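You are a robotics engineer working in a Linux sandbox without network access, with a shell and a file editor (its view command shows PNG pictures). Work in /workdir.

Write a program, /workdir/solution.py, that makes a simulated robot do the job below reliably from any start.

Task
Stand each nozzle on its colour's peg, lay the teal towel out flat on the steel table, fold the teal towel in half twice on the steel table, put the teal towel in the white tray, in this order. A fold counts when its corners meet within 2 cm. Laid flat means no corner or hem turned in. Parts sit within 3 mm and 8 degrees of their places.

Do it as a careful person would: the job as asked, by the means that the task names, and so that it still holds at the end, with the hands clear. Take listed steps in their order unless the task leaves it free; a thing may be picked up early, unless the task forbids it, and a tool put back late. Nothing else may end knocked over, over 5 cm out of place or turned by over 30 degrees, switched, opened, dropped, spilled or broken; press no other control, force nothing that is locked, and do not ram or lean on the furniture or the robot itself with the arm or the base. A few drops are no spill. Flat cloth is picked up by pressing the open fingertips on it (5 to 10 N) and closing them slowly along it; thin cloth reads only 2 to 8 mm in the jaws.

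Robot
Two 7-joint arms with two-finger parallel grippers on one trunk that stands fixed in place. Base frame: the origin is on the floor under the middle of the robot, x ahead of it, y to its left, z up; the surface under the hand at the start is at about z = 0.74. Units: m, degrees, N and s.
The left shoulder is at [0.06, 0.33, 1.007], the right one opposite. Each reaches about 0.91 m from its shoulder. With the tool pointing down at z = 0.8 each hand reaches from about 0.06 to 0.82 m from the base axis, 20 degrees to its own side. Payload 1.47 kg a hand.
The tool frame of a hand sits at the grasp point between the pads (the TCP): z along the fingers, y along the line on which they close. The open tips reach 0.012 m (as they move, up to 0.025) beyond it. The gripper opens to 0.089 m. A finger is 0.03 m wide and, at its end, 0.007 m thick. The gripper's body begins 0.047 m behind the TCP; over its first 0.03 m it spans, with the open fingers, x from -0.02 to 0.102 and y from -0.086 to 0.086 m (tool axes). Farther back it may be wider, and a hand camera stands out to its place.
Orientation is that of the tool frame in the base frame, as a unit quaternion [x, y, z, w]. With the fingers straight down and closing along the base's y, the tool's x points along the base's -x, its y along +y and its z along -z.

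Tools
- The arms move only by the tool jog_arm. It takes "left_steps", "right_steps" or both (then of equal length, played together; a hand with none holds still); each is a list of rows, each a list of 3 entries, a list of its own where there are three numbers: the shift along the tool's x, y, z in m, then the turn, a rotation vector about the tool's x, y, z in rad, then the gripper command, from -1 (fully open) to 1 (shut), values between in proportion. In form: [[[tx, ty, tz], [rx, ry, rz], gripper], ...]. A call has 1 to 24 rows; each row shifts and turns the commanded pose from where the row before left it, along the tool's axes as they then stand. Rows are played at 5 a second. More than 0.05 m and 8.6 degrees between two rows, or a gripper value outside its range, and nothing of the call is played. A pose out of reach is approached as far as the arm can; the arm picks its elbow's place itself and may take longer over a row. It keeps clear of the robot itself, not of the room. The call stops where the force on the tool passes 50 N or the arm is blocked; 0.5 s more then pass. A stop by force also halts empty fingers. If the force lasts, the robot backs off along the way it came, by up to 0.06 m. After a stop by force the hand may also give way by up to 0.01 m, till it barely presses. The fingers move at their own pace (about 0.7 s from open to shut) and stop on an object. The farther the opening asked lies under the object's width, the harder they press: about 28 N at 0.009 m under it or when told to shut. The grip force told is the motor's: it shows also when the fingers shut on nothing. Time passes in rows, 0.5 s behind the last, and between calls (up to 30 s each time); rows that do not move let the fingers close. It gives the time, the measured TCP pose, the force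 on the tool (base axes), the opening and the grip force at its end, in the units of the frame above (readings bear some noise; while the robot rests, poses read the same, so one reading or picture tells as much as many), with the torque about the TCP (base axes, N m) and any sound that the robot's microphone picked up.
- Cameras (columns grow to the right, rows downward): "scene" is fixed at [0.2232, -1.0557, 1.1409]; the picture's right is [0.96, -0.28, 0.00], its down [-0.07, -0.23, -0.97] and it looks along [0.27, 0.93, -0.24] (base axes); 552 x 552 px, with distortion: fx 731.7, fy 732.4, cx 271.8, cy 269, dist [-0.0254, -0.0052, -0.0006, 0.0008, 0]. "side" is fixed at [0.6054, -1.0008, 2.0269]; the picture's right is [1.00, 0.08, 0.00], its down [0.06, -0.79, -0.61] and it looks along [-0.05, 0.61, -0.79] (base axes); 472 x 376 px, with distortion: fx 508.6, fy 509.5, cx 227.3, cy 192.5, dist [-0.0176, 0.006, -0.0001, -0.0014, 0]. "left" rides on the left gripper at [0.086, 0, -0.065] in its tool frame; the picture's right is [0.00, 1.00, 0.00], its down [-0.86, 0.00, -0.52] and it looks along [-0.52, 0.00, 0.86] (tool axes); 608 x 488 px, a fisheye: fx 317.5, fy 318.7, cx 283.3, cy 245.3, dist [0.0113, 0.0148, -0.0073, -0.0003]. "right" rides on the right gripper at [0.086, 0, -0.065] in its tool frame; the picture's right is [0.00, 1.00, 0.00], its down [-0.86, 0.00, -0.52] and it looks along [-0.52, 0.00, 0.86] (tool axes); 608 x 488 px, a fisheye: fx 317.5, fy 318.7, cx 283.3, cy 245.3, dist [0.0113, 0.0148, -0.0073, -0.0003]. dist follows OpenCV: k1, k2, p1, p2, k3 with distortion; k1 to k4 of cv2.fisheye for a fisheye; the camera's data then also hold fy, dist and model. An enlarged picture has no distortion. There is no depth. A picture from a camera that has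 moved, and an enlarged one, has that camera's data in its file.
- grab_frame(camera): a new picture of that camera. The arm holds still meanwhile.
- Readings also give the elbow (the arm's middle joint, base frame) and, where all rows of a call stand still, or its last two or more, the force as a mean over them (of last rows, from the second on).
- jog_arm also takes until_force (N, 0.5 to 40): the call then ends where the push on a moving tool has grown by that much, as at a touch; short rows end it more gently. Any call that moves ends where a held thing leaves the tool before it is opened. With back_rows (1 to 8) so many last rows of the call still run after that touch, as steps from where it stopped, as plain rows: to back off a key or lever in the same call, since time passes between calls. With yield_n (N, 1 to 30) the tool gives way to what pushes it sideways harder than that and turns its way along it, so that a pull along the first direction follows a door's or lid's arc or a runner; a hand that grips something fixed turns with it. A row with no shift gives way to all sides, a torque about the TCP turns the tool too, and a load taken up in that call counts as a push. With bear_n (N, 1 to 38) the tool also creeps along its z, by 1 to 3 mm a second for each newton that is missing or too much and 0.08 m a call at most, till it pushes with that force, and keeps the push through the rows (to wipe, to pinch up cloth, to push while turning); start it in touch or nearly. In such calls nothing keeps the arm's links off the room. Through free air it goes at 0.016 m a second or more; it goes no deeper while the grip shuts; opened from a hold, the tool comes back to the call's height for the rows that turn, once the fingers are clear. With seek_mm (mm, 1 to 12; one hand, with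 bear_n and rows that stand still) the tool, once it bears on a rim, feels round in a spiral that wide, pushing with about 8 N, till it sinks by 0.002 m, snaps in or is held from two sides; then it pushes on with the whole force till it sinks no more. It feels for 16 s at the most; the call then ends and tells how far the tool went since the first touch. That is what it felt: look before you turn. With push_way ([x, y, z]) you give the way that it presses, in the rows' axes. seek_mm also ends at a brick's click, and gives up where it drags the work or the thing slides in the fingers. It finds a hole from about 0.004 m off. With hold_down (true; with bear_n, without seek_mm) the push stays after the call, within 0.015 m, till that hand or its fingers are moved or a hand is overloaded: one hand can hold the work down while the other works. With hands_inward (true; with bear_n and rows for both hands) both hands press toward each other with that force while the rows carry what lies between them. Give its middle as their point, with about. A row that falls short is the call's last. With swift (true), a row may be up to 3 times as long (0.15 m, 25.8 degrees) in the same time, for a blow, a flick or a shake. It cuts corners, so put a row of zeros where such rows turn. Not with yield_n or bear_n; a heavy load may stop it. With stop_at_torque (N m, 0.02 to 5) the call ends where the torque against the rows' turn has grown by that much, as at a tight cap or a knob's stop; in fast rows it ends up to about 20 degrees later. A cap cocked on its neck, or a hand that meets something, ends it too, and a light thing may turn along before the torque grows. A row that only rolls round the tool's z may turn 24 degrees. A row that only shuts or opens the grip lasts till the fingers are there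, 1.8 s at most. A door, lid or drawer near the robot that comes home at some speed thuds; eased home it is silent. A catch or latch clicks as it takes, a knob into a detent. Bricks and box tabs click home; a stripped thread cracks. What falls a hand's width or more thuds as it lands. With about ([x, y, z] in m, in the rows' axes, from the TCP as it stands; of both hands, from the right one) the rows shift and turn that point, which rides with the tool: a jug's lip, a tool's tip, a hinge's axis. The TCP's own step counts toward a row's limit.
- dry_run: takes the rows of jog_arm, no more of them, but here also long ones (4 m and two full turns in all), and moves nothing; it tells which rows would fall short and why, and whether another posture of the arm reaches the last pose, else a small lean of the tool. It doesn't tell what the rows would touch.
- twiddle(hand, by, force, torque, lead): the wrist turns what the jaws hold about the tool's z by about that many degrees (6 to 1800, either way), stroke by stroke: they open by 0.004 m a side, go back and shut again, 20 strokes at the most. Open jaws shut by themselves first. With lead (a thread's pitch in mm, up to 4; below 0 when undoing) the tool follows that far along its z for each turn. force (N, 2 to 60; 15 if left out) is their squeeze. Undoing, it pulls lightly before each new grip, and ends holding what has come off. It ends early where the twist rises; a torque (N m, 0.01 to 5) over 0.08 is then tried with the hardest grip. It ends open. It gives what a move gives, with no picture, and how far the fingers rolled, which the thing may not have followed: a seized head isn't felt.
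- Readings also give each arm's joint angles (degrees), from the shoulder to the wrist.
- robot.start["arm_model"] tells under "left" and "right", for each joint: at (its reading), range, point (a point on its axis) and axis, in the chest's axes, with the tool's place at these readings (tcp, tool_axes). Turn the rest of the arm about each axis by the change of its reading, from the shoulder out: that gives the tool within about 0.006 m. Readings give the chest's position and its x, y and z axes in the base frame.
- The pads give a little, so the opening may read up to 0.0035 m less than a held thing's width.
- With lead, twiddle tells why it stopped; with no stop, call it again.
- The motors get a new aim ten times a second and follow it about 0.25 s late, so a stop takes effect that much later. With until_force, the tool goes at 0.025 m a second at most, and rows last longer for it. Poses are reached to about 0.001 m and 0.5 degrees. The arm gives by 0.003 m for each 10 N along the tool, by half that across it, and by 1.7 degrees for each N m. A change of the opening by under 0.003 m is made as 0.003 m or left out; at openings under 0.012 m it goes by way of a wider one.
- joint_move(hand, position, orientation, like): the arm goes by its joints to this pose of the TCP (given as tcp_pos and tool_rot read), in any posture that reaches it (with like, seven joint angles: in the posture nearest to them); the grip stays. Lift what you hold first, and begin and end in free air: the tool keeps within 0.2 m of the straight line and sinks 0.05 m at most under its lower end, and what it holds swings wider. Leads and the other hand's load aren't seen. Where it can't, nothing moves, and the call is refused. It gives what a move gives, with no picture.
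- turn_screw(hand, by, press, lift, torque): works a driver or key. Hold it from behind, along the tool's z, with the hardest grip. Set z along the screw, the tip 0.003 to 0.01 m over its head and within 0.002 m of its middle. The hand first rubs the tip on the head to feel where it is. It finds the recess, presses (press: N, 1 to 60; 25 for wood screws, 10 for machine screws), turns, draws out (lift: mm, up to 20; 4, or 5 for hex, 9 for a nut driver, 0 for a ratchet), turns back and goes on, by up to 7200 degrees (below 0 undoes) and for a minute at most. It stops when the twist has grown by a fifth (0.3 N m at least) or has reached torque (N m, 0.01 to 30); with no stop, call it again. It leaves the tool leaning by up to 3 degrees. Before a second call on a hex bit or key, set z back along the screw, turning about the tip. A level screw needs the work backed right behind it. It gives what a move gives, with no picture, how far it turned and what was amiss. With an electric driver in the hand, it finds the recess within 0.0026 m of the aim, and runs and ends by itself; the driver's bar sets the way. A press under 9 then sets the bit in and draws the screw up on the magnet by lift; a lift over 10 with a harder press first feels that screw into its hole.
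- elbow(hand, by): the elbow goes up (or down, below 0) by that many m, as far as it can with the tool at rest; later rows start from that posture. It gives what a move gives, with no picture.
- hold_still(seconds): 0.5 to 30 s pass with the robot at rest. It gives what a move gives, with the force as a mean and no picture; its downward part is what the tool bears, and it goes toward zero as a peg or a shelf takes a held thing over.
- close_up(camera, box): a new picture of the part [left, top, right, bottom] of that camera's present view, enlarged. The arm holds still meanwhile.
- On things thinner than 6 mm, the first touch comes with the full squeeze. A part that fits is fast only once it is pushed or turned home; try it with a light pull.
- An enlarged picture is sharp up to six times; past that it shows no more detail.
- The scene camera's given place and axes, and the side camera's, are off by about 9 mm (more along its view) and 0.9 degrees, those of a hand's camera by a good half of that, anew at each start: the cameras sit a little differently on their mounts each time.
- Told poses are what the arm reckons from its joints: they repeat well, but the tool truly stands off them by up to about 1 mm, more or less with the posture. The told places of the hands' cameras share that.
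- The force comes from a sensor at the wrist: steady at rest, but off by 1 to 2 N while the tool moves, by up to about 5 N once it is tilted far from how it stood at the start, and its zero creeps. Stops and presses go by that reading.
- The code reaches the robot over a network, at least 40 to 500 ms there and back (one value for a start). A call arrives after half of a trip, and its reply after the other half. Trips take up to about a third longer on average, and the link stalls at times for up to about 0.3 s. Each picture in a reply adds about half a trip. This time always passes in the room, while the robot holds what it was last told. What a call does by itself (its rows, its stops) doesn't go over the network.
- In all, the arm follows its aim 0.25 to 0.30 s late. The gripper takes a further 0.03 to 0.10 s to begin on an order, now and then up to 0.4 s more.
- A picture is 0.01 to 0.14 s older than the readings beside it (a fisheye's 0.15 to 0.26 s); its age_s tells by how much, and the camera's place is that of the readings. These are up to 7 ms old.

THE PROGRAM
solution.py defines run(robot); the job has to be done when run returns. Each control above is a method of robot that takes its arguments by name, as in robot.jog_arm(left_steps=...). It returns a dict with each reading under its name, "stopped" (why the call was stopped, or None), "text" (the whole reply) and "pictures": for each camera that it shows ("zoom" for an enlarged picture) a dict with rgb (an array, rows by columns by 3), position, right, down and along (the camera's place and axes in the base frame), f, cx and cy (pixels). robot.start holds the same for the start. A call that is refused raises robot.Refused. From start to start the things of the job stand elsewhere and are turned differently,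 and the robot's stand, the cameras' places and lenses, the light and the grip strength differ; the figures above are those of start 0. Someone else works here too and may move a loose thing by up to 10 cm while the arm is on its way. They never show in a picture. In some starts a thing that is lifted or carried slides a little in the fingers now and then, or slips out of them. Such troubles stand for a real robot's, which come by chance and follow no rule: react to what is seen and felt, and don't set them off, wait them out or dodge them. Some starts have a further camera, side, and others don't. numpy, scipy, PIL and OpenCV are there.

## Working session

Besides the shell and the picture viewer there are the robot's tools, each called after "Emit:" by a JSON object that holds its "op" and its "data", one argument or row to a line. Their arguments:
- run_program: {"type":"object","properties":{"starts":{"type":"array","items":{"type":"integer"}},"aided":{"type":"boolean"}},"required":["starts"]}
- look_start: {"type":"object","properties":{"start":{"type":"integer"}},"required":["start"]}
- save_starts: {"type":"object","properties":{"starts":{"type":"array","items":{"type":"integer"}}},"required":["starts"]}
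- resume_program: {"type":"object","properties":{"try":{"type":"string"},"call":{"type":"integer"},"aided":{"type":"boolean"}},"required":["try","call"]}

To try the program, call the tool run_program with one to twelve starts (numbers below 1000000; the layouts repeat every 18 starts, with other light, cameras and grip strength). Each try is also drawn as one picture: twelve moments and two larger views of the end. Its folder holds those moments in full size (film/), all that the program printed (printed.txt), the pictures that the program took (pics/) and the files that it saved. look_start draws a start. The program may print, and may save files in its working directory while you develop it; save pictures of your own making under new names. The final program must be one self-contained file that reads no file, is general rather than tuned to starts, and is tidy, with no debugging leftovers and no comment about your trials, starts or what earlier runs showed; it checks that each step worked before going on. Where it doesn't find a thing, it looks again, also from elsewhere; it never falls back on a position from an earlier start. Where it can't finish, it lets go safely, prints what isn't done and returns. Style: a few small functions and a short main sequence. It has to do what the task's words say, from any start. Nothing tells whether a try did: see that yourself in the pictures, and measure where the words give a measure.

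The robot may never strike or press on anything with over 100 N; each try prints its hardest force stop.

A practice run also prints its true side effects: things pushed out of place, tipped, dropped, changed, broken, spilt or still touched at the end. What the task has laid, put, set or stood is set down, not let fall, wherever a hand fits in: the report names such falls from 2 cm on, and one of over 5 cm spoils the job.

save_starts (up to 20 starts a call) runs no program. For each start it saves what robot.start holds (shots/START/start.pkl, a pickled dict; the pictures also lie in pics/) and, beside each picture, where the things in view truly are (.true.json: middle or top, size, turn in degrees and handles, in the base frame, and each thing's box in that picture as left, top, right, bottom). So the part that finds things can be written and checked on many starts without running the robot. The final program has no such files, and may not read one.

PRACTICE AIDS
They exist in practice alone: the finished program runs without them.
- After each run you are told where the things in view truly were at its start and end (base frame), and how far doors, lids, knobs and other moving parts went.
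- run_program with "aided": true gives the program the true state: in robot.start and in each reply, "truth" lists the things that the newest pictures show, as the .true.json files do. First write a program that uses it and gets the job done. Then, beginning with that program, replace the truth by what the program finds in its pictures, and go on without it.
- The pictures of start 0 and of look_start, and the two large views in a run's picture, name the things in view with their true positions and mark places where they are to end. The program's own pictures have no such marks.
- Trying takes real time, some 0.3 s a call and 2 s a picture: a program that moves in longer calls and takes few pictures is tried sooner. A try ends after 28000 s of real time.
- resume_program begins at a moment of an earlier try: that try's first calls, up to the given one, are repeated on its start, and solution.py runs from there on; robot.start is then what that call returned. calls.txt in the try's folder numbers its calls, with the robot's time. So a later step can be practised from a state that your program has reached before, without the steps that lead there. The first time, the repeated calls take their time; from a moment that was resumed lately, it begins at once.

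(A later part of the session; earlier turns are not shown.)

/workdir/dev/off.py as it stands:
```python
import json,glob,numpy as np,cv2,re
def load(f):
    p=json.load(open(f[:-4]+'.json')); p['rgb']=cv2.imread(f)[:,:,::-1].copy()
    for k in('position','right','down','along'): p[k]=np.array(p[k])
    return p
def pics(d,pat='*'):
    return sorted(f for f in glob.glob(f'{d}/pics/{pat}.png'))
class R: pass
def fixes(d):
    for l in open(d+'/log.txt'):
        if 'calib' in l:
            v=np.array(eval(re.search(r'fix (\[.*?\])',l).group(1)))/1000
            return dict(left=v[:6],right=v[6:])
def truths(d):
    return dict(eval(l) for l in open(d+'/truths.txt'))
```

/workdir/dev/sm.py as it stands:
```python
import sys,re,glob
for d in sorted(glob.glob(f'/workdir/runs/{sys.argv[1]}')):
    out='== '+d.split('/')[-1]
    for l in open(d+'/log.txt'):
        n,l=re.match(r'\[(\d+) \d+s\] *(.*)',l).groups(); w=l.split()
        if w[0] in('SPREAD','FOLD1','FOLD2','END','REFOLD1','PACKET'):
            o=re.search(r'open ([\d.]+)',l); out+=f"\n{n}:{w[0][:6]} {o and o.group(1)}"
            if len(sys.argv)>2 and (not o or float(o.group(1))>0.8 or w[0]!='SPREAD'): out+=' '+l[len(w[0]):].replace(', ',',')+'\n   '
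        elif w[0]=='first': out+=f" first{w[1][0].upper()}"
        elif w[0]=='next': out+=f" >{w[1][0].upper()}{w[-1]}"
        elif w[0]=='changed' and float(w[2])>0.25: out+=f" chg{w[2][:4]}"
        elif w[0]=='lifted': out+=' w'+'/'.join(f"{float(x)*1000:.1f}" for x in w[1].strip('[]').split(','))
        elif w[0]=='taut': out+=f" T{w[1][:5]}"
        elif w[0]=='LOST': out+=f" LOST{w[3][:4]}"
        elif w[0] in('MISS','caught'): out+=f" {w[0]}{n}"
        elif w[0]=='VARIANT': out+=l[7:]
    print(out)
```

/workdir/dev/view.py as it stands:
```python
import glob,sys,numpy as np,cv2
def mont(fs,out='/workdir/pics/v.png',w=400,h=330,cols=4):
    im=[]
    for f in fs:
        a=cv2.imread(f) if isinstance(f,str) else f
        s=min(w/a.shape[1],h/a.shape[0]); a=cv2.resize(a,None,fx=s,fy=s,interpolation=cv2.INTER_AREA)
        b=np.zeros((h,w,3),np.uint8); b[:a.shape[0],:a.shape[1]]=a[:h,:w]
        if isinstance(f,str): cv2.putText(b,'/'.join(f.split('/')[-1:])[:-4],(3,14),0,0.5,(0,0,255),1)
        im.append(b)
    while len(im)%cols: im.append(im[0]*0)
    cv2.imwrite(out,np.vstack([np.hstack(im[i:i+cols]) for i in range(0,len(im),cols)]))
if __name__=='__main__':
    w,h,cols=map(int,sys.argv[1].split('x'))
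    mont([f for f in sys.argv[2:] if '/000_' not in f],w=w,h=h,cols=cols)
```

View /workdir/pics/v.png

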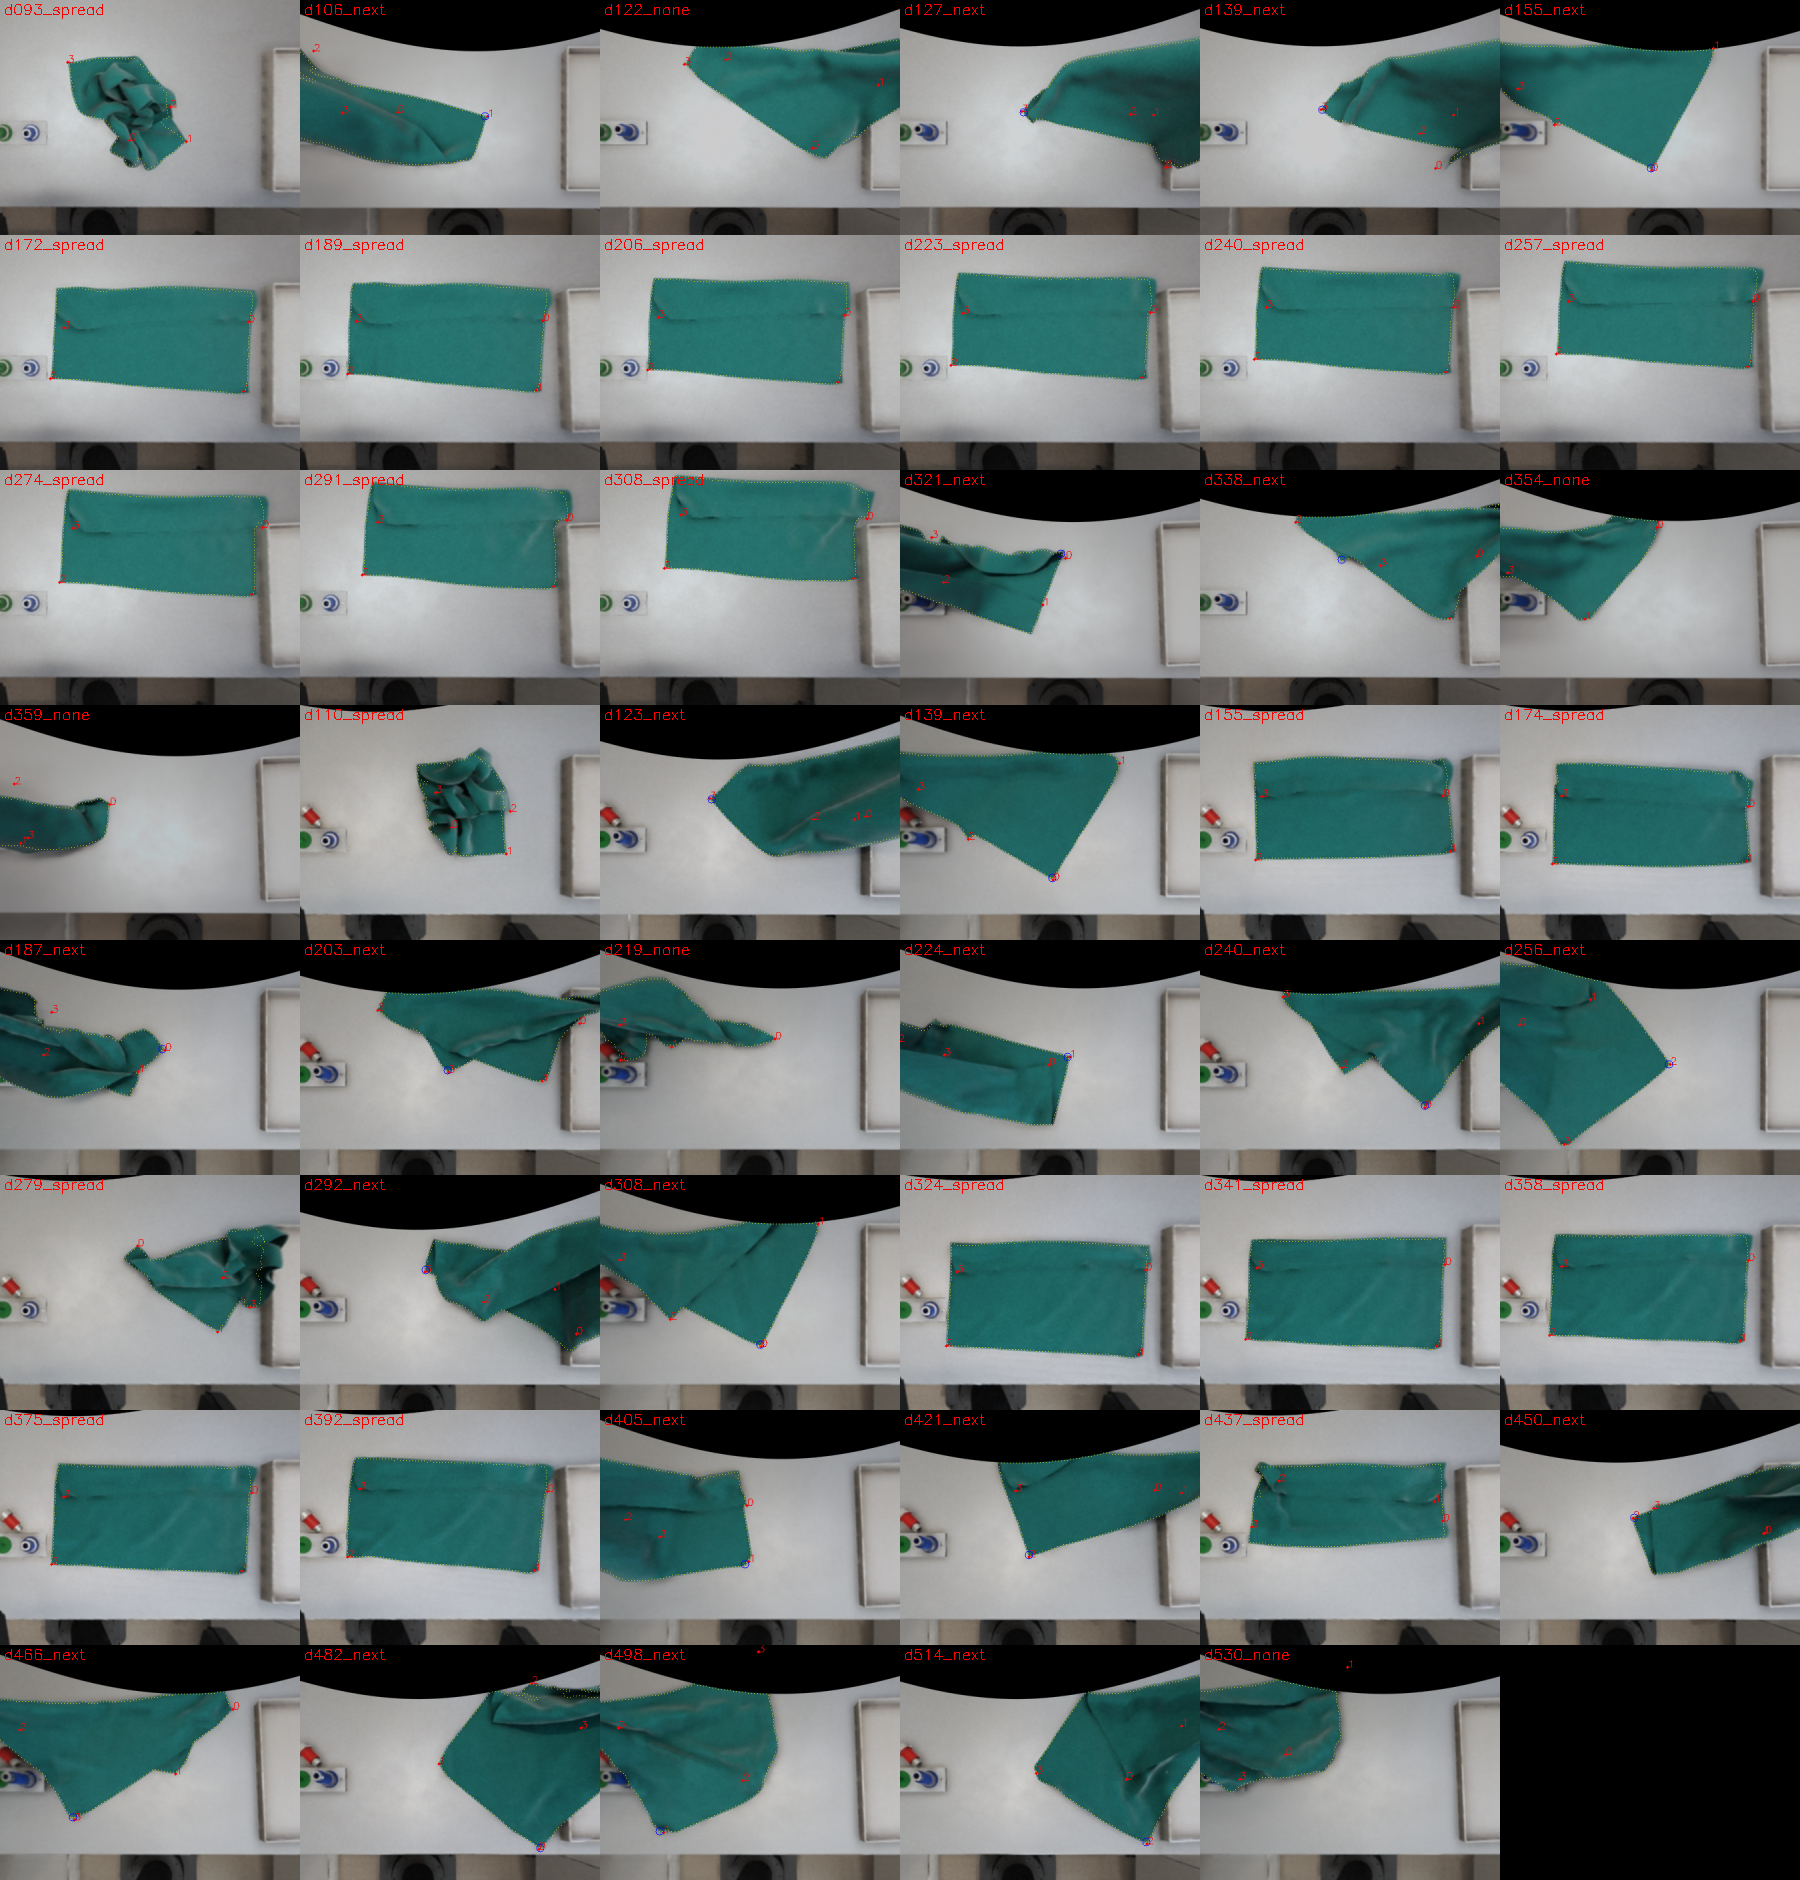

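```bash
cd /workdir/dev; ls /workdir/runs/010_start25/pics | grep zoom | grep png | head -30; sed -n 172,190p /workdir/runs/010_start25/trace.txt | cut -c1-330; grep -A8 "^\[172 " /workdir/runs/010_start25/log.txt; python view.py 300x300x6 $(ls /workdir/runs/010_start25/pics/*zoom*.png | head -6) $(ls /workdir/runs/010_start27/pics/*zoom*.png | head -6)
```

```text
215_zoom.png
219_zoom.png
234_zoom.png
238_zoom.png
252_zoom.png
256_zoom.png
270_zoom.png
275_zoom.png
288_zoom.png
293_zoom.png
307_zoom.png
311_zoom.png
325_zoom.png
329_zoom.png
343_zoom.png
347_zoom.png
172 grab_frame t=254.3 w=614 {camera:right}  T[[0.582,-0.21,0.745],[0.443,-0.201,0.752],[0.469,0.186,0.741],[0.57,0.16,0.742]] 0.71
173 jog_arm t=258.8 w=618 {left_steps:7 right_steps:7 swift:True} l:[0.6449,0.1683,0.8553] F[-0.4,0.3,0.1] g0.0396/0.0 e[0.2799,0.3559,1.2062] q[-15.6,39.9,40.7,89.4,-28.3,61.5,-12.8] r:[0.6399,-0.2137,0.857] F[0.1,-0.7,0.0] g0.0396/0.0 e[0.245,-0.289,1.2359] q[13.2,29.4,-2.2,95.5,1.3,54.9,-34.0]
174 grab_frame t=258.8 w=620 {camera:left}  T[[0.582,-0.21,0.745],[0.443,-0.201,0.752],[0.469,0.186,0.741],[0.57,0.16,0.742]] 0.71
175 grab_frame t=258.8 w=623 {camera:right}  T[[0.582,-0.21,0.745],[0.443,-0.201,0.752],[0.469,0.186,0.741],[0.57,0.16,0.742]] 0.71
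176 jog_arm t=260.9 w=624 {left_steps:2 right_steps:2} l:[0.6447,0.1675,0.7951] F[-0.3,0.1,-0.1] g0.0396/0.1 e[0.2958,0.3551,1.1861] q[-13.8,44.7,37.3,91.5,-31.3,54.8,-10.9] r:[0.6402,-0.2134,0.797] F[0.2,-0.3,0.0] g0.0396/0.0 e[0.2652,-0.285,1.2181] q[12.9,34.8,-1.8,97.7,1.4,47.5,-34.1]
177 jog_arm t=263.2 w=627 {left_steps:1 until_force:4} l:[0.645,0.1676,0.7669] F[-0.1,0.1,1.5] g0.0396/0.1 e[0.305,0.354,1.1739] q[-12.6,47.3,35.5,91.6,-32.6,51.9,-10.2] STOP stopped in row 1 (left hand): the force on the tool changed by as much as was asked; the commanded pose now lies on the row's line, as far along as the too
178 jog_arm t=264.7 w=633 {right_steps:1 until_force:4} r:[0.6407,-0.2134,0.7878] F[0.1,-0.2,0.6] g0.0396/0.0 e[0.269,-0.284,1.2139] q[12.9,35.9,-1.8,97.6,1.3,46.4,-34.0] STOP stopped in row 1 (right hand): the force on the tool changed by as much as was asked; the commanded pose now lies on the row's line, as far along as the t
179 jog_arm t=265.5 w=636 {left_steps:1 right_steps:1} l:[0.6456,0.1673,0.7664] F[-1.3,0.9,6.0] g0.04/0.9 e[0.306,0.3542,1.1731] q[-12.6,47.5,35.4,91.5,-32.6,51.8,-10.3] r:[0.641,-0.2137,0.7873] F[-0.1,-1.7,6.4] g0.04/1.0 e[0.269,-0.284,1.2139] q[13.0,35.8,-1.9,97.9,1.1,45.9,-33.8]
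180 jog_arm t=271.9 w=657 {left_steps:3 right_steps:3} l:[0.6462,0.1664,0.767] F[-1.6,-0.4,7.2] g0.0/2.2 e[0.3059,0.3531,1.1739] q[-12.5,47.5,35.4,91.5,-32.6,51.6,-10.3] r:[0.6423,-0.2145,0.788] F[1.4,-2.3,6.4] g0.0/15.1 e[0.269,-0.284,1.2139] q[12.9,35.9,-1.9,97.7,1.1,46.0,-33.9]
181 close_up t=271.9 w=659 {camera:left box:[213,210,353,350]} 
182 jog_arm t=272.9 w=661 {left_steps:2 right_steps:2} l:[0.6444,0.1671,0.7823] F[-0.1,0.0,-0.1] g0.0/0.9 e[0.3,0.354,1.1821] q[-13.1,45.6,36.1,91.9,-31.5,53.1,-10.9] r:[0.6402,-0.2134,0.8029] F[0.1,-0.4,-0.1] g0.0/15.2 e[0.2631,-0.285,1.2202] q[12.8,34.2,-1.7,97.7,1.2,48.0,-33.9] STOP stopped in row 2 (right hand): the held thi
183 jog_arm t=274.4 w=666 {left_steps:1 right_steps:1} l:[0.6439,0.1677,0.7708] F[-0.1,0.4,0.2] g0.0/0.9 e[0.3032,0.3538,1.177] q[-12.8,46.6,35.4,92.1,-32.1,51.8,-10.5] r:[0.6403,-0.2132,0.7897] F[0.1,-0.4,-0.1] g0.0/15.7 e[0.2681,-0.284,1.215] q[12.8,35.5,-1.6,97.9,1.2,46.5,-33.9]
184 jog_arm t=275.6 w=668 {left_steps:1 right_steps:1} l:[0.6439,0.1677,0.7708] F[-0.3,0.0,0.1] g0.0348/0.1 e[0.3032,0.3538,1.177] q[-12.8,46.6,35.4,92.2,-32.1,51.8,-10.5] r:[0.6403,-0.2132,0.7897] F[0.2,-0.4,-0.2] g0.0348/0.0 e[0.2681,-0.284,1.215] q[12.8,35.5,-1.6,97.9,1.2,46.5,-33.9]
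185 close_up t=275.6 w=670 {camera:left box:[213,210,353,350]} 
186 jog_arm t=276.7 w=671 {left_steps:2 right_steps:2} l:[0.6435,0.1672,0.8549] F[-0.4,0.4,-0.8] g0.0348/0.1 e[0.2771,0.3519,1.2101] q[-14.5,38.8,38.9,90.2,-26.6,60.5,-13.5] r:[0.6399,-0.213,0.854] F[0.3,-0.3,-1.0] g0.0348/0.2 e[0.2461,-0.2901,1.236] q[12.7,29.6,-1.5,95.8,0.8,54.4,-33.6]
187 jog_arm t=279.4 w=674 {left_steps:7 right_steps:7 swift:True} l:[0.4394,0.1384,1.05] F[-0.4,0.5,0.3] g0.0888/0.0 e[-0.058,0.251,1.268] q[-20.2,-35.8,39.3,134.6,28.6,54.9,4.8] r:[0.4399,-0.162,1.0483] F[0.3,-0.5,-0.2] g0.0888/0.1 e[-0.032,-0.356,1.289] q[18.4,-28.9,5.0,137.8,2.5,49.4,21.8]
188 grab_frame t=279.4 w=677 {camera:left}  T[[0.585,-0.199,0.744],[0.446,-0.186,0.752],[0.478,0.192,0.741],[0.584,0.174,0.743]] 0.72
189 grab_frame t=279.4 w=679 {camera:right}  T[[0.585,-0.199,0.744],[0.446,-0.186,0.752],[0.478,0.192,0.741],[0.584,0.174,0.743]] 0.72
190 jog_arm t=283.9 w=683 {left_steps:7 right_steps:7 swift:True} l:[0.6535,0.1766,0.8559] F[-0.3,0.3,-0.1] g0.0404/0.0 e[0.283,0.358,1.2019] q[-15.9,41.1,40.6,87.4,-28.9,62.4,-17.3] r:[0.6417,-0.2015,0.8558] F[0.3,-0.5,0.1] g0.0396/0.0 e[0.249,-0.286,1.233] q[13.4,30.4,-1.1,94.2,0.7,55.4,-29.0]
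[172 254s] SPREAD sides 139 104 | 388 370 | 412 383 z[5, 12, 1, 2] open 0.71 | size [0.393,0.208] fill 0.94 blunt [19,11,4,8] flaws [31,8,15,7]
[174 259s]   changed left 0.1217
[175 259s]   changed right 0.0406
[179 266s]   press [[[0.645,0.168,0.762,135.078,-0.193,-0.168,0.04],6.],[[0.641,-0.213,0.783,-135.483,0.149,-0.063,0.04],6.4]]
[182 273s]   lifted [0.,0.]
[189 279s] SPREAD sides 140 108 | 380 373 | 405 386 z[4, 12, 1, 3] open 0.72 | size [0.392,0.207] fill 0.939 blunt [22,11,4,9] flaws [37,8,10,10]
[191 284s]   changed left 0.0281
[192 284s]   changed right 0.0375
[196 292s]   press [[[0.654,0.177,0.763,131.33,-0.104,0.047,0.04],5.4],[[0.642,-0.202,0.762,-139.035,-0.04,0.107,0.04],7.]]
```

View /workdir/pics/v.png

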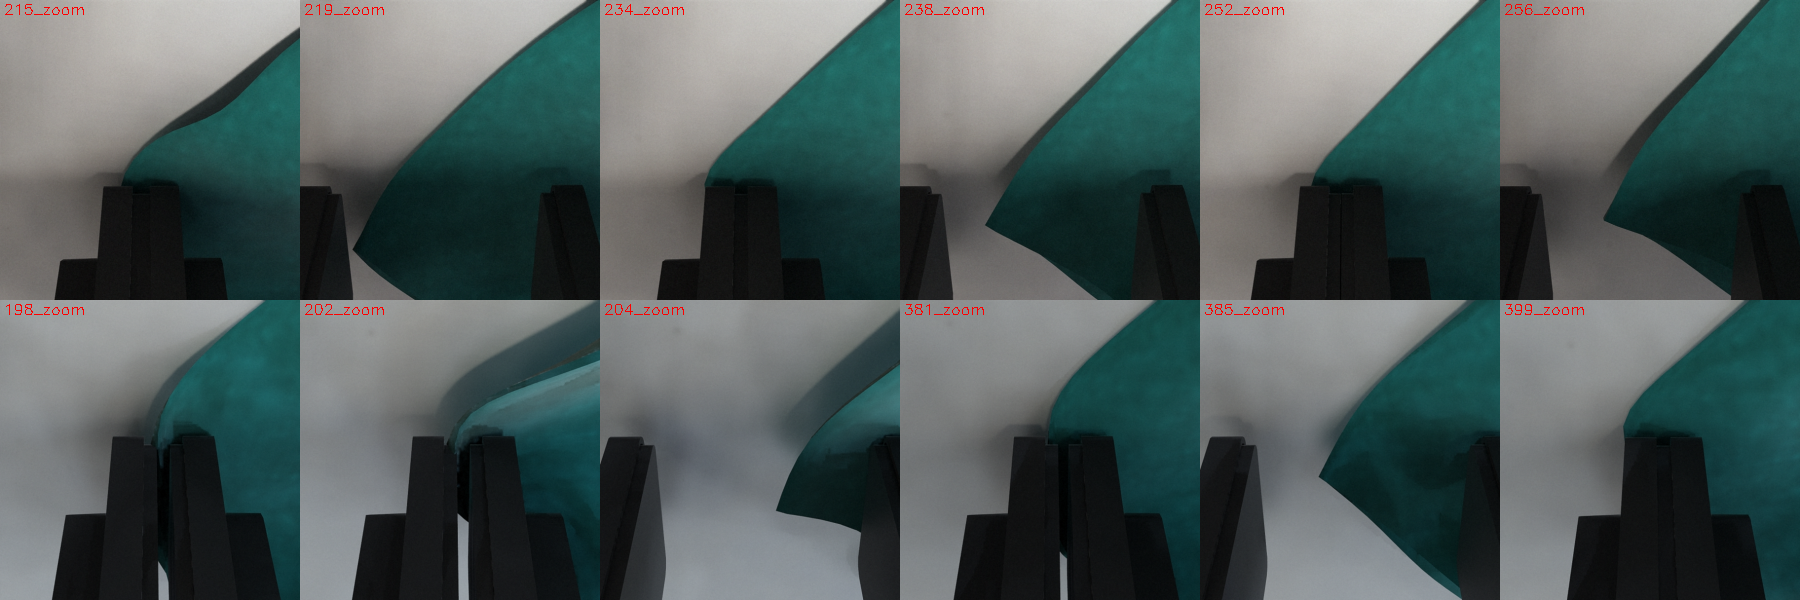

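```bash
cd /workdir/dev; cat t8.py | head -30; cat > crop.py <<'EOF'
# crop.py RUN CALL... : enlarged crops of the true corners in the picture of these calls
import sys,glob,json,re,numpy as np,cv2,ast
from sol import View
from view import mont
def load(d,n):
    calls=[l.split() for l in open(d+'/trace.txt')]
    pics=sorted(glob.glob(d+'/pics/*.png'))
    return calls,pics
if __name__=='__main__':
    d='/workdir/runs/'+sys.argv[1]
    print(open(d+'/calls.txt').read()[:600]); print(sorted(glob.glob(d+'/pics/*'))[-8:])
EOF
python crop.py 010_start25; grep -n "^17[12] " /workdir/runs/010_start25/calls.txt; ls /workdir/runs/010_start25/pics | sed -n '60,75p'
```

```text
import sol,json
from sol import *
from off import *
from view import mont
import os
def shots_before(d,n):
    "the left/right pictures that belong to plan image number n"
    out=[]; 
    tr=[l.split() for l in open(d+'/trace.txt')]
    k=sum(1 for l in tr[:n] if l[1] in('grab_frame','close_up'))
    fs=[f for f in pics(d) if '/000_' not in f]
    fx=fixes(d)
    return [View(load(f),fx['left' if 'left' in f else 'right']) for f in fs[k-2:k]]
if __name__=='__main__':
    ims=[]
    for d,n in (('009_start5',34),('009_start5',67),('009_start7',33),('009_start12',32),('009_start5',99),('009_start5',128)):
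        vs=shots_before('../runs/'+d,n); t=Towel(vs); c=t.points.mean(0)
        g=np.stack(np.meshgrid(np.arange(0.17,-0.17,-0.001),np.arange(0.26,-0.26,-0.001),indexing='ij'),-1)+c
        v=vs[0]; a=v.sample(v.balanced,g,CLOTH_Z)[:,:,1:].mean(-1); m=v.sample(v.mask('teal'),g,CLOTH_Z)>0
        ims.append(cv2.cvtColor(np.clip(128+(a/np.median(a[m])-1)*700,0,255).astype(np.uint8),cv2.COLOR_GRAY2BGR))
    mont(ims,w=520,h=340,cols=3)
1 1.0 s jog_arm
2 2.6 s joint_move
3 5.2 s jog_arm
4 6.8 s jog_arm
5 7.2 s grab_frame
6 8.8 s jog_arm
7 9.2 s grab_frame
8 10.7 s jog_arm
9 11.1 s grab_frame
10 12.9 s jog_arm
11 13.3 s grab_frame
12 15.0 s jog_arm
13 15.4 s grab_frame
14 17.6 s jog_arm
15 19.0 s jog_arm
16 19.4 s grab_frame
17 20.9 s jog_arm
18 21.3 s grab_frame
19 23.1 s jog_arm
20 23.5 s grab_frame
21 25.2 s jog_arm
22 27.3 s jog_arm
23 28.3 s jog_arm
24 29.6 s jog_arm
25 30.4 s jog_arm
26 32.6 s jog_arm
27 34.0 s jog_arm
28 34.9 s jog_arm
29 36.3 s jog_arm
30 36.7 s grab_frame
31 38.2 s jog_arm
32 38.6 s grab_frame
33 40.3
['/workdir/runs/010_start25/pics/383_left.json', '/workdir/runs/010_start25/pics/383_left.png', '/workdir/runs/010_start25/pics/385_left.json', '/workdir/runs/010_start25/pics/385_left.png', '/workdir/runs/010_start25/pics/400_right.json', '/workdir/runs/010_start25/pics/400_right.png', '/workdir/runs/010_start25/pics/405_right.json', '/workdir/runs/010_start25/pics/405_right.png']
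171:171 254.7 s grab_frame
172:172 255.2 s grab_frame
153_left.png
156_left.json
156_left.png
167_left.json
167_left.png
169_left.json
169_left.png
186_right.json
186_right.png
188_right.json
188_right.png
204_left.json
204_left.png
205_right.json
205_right.png
207_left.json
```

```bash
cd /workdir/dev; python - <<'EOF'
import cv2,numpy as np
from view import mont
fs=['010_start25/pics/205_right.png','010_start25/pics/204_left.png']
ims=[cv2.imread('/workdir/runs/'+f) for f in fs]
ims=[np.clip(i.astype(float)*1.5,0,255).astype(np.uint8) for i in ims]
mont(ims,w=900,h=722,cols=2)
EOF
```

```text
(no output)
```

View /workdir/pics/v.png

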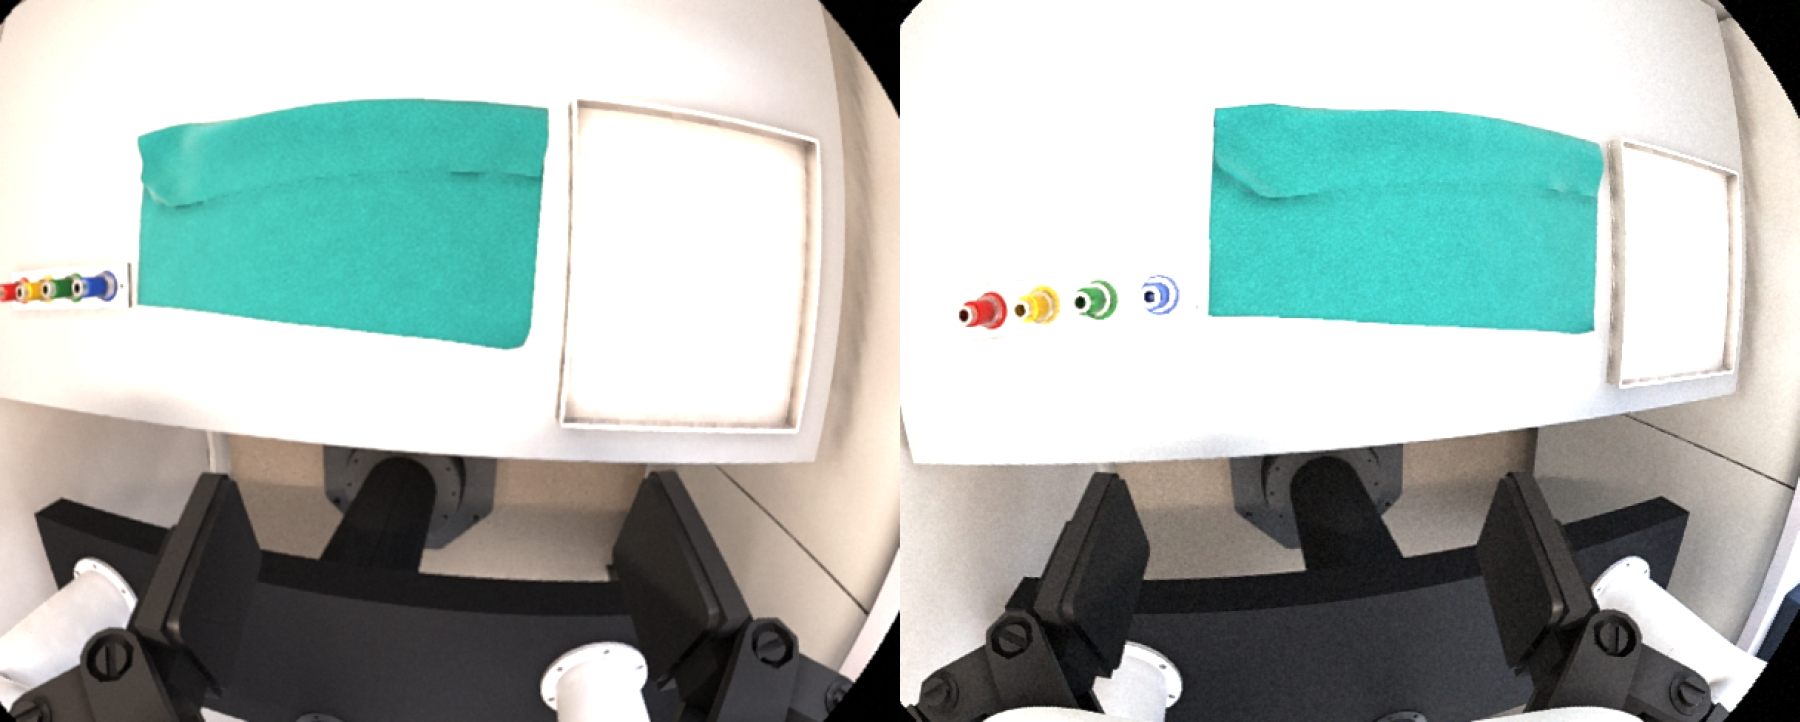

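```bash
cd /workdir/dev; python sm.py '010_start35' | cut -c1-200; python sm.py '010_start19'| cut -c1-200; python sm.py '010_start29'| cut -c1-200; python view.py 300x235x6 $(ls /workdir/runs/010_start35/d*.png | head -12) $(ls /workdir/runs/010_start19/d*.png | head -18)  $(ls /workdir/runs/010_start29/d*.png | head -12)
```

```text
== 010_start35 {lay:[0.04,0.004] fold:[0.04,0.003,0.012] release:wipe}
81:SPREAD 0.25 firstR w3.2
103:SPREAD 0.25 firstR w2.7
125:SPREAD 0.23 firstR w3.2
148:SPREAD 0.19 firstR w0.0
162:SPREAD 0.22 firstR w2.1
184:SPREAD 0.22 firstR chg0.25
190:SPREAD 0.22 firstR w4.0
212:SPREAD 0.21 firstR w0.0
226:SPREAD 0.25 firstR w0.0
240:SPREAD 0.26 firstR w2.1
== 010_start19 {lay:[0.04,0.004] fold:[0.03,0.005,0.012] release:open}
79:SPREAD 0.26 firstR w2.4 >L[3,0.015] w2.8 T0.351 >R[0,0.006] w0.8 LOST0.19
131:SPREAD 0.19 firstL w2.4
153:SPREAD 0.28 firstR w2.4 >L[2,0.005] w1.6 T0.434 >R[3,0.005] w2.4 T0.256 >L[1,0.016] w2.4 T0.431 >R[0,0.004] w2.4 T0.224 >L[3,0.005] w2.4 T0.305 >R[1,0.015] w3.2 T0.425
269:SPREAD 0.35 firstR w2.4
291:SPREAD 0.15 firstR w2.0 >L[3,0.004] w2.4 T0.408 >R[1,0.046] w2.0 T0.389
336:SPREAD 0.46 firstR w2.0 >L[2,0.005] w2.0 T0.415 >R[1,0.03] w2.4 T0.341
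384:SPREAD 0.34 w2.0/0.0
401:SPREAD 0.35 firstL w2.4 >R[0,0.005] w0.0 >R[0,0.004] w2.0 T0.44 >L[2,0.004] w2.0 T0.417 >R[3,0.028] w3.6 T0.233 >L[0,0.002] w1.6 T0.329
505:SPREAD 0.36 firstR w5.6
533:SPREAD 0.21 firstR w2.8 >L[3,0.016] w2.4 T0.367 >R[0,0.004] w2.0 T0.341
== 010_start29 {lay:[0.03,0.006] fold:[0.03,0.005,0.012] release:wipe}
82:SPREAD 0.4 firstR w2.3 >L[3,0.004] w2.3 T0.424 >R[2,0.003] w1.5 T0.241 >L[1,0.006] w2.3 T0.351
143:SPREAD 0.69 firstL w1.9 >R[3,0.074] w3.0 T0.360 >L[1,0.013] w2.7 T0.362
188:SPREAD 0.33 firstR w1.9 >L[0,0.065] w0.0 >L[0,0.064] w1.9 T0.404 >R[2,0.012] w2.3 T0.399 >L[0,0.047] w1.9 T0.410 >R[3,0.032] w3.0 T0.342
287:SPREAD 0.35 firstL w2.7 >R[2,0.004] w1.9 T0.398 >L[0,0.071] w3.0 T0.388 >R[3,0.05] w2.3 T0.341
353:SPREAD 0.34 w1.9/0.0
370:SPREAD 0.34 firstL w0.8
388:SPREAD 0.22 firstR w9.5 >L[3,0.029] w2.7 T0.379 >R[0,0.005] w1.9 T0.356
433:SPREAD 0.41 w2.3/0.4
450:SPREAD 0.41 firstL w2.3 >R[0,0.051] w2.3 T0.404 >L[3,0.01] w3.0 T0.318 >R[0,0.004] w1.9 T0.337 >L[2,0.003] w0.8 T0.422
530:SPREAD 0.34 firstL w2.7
```

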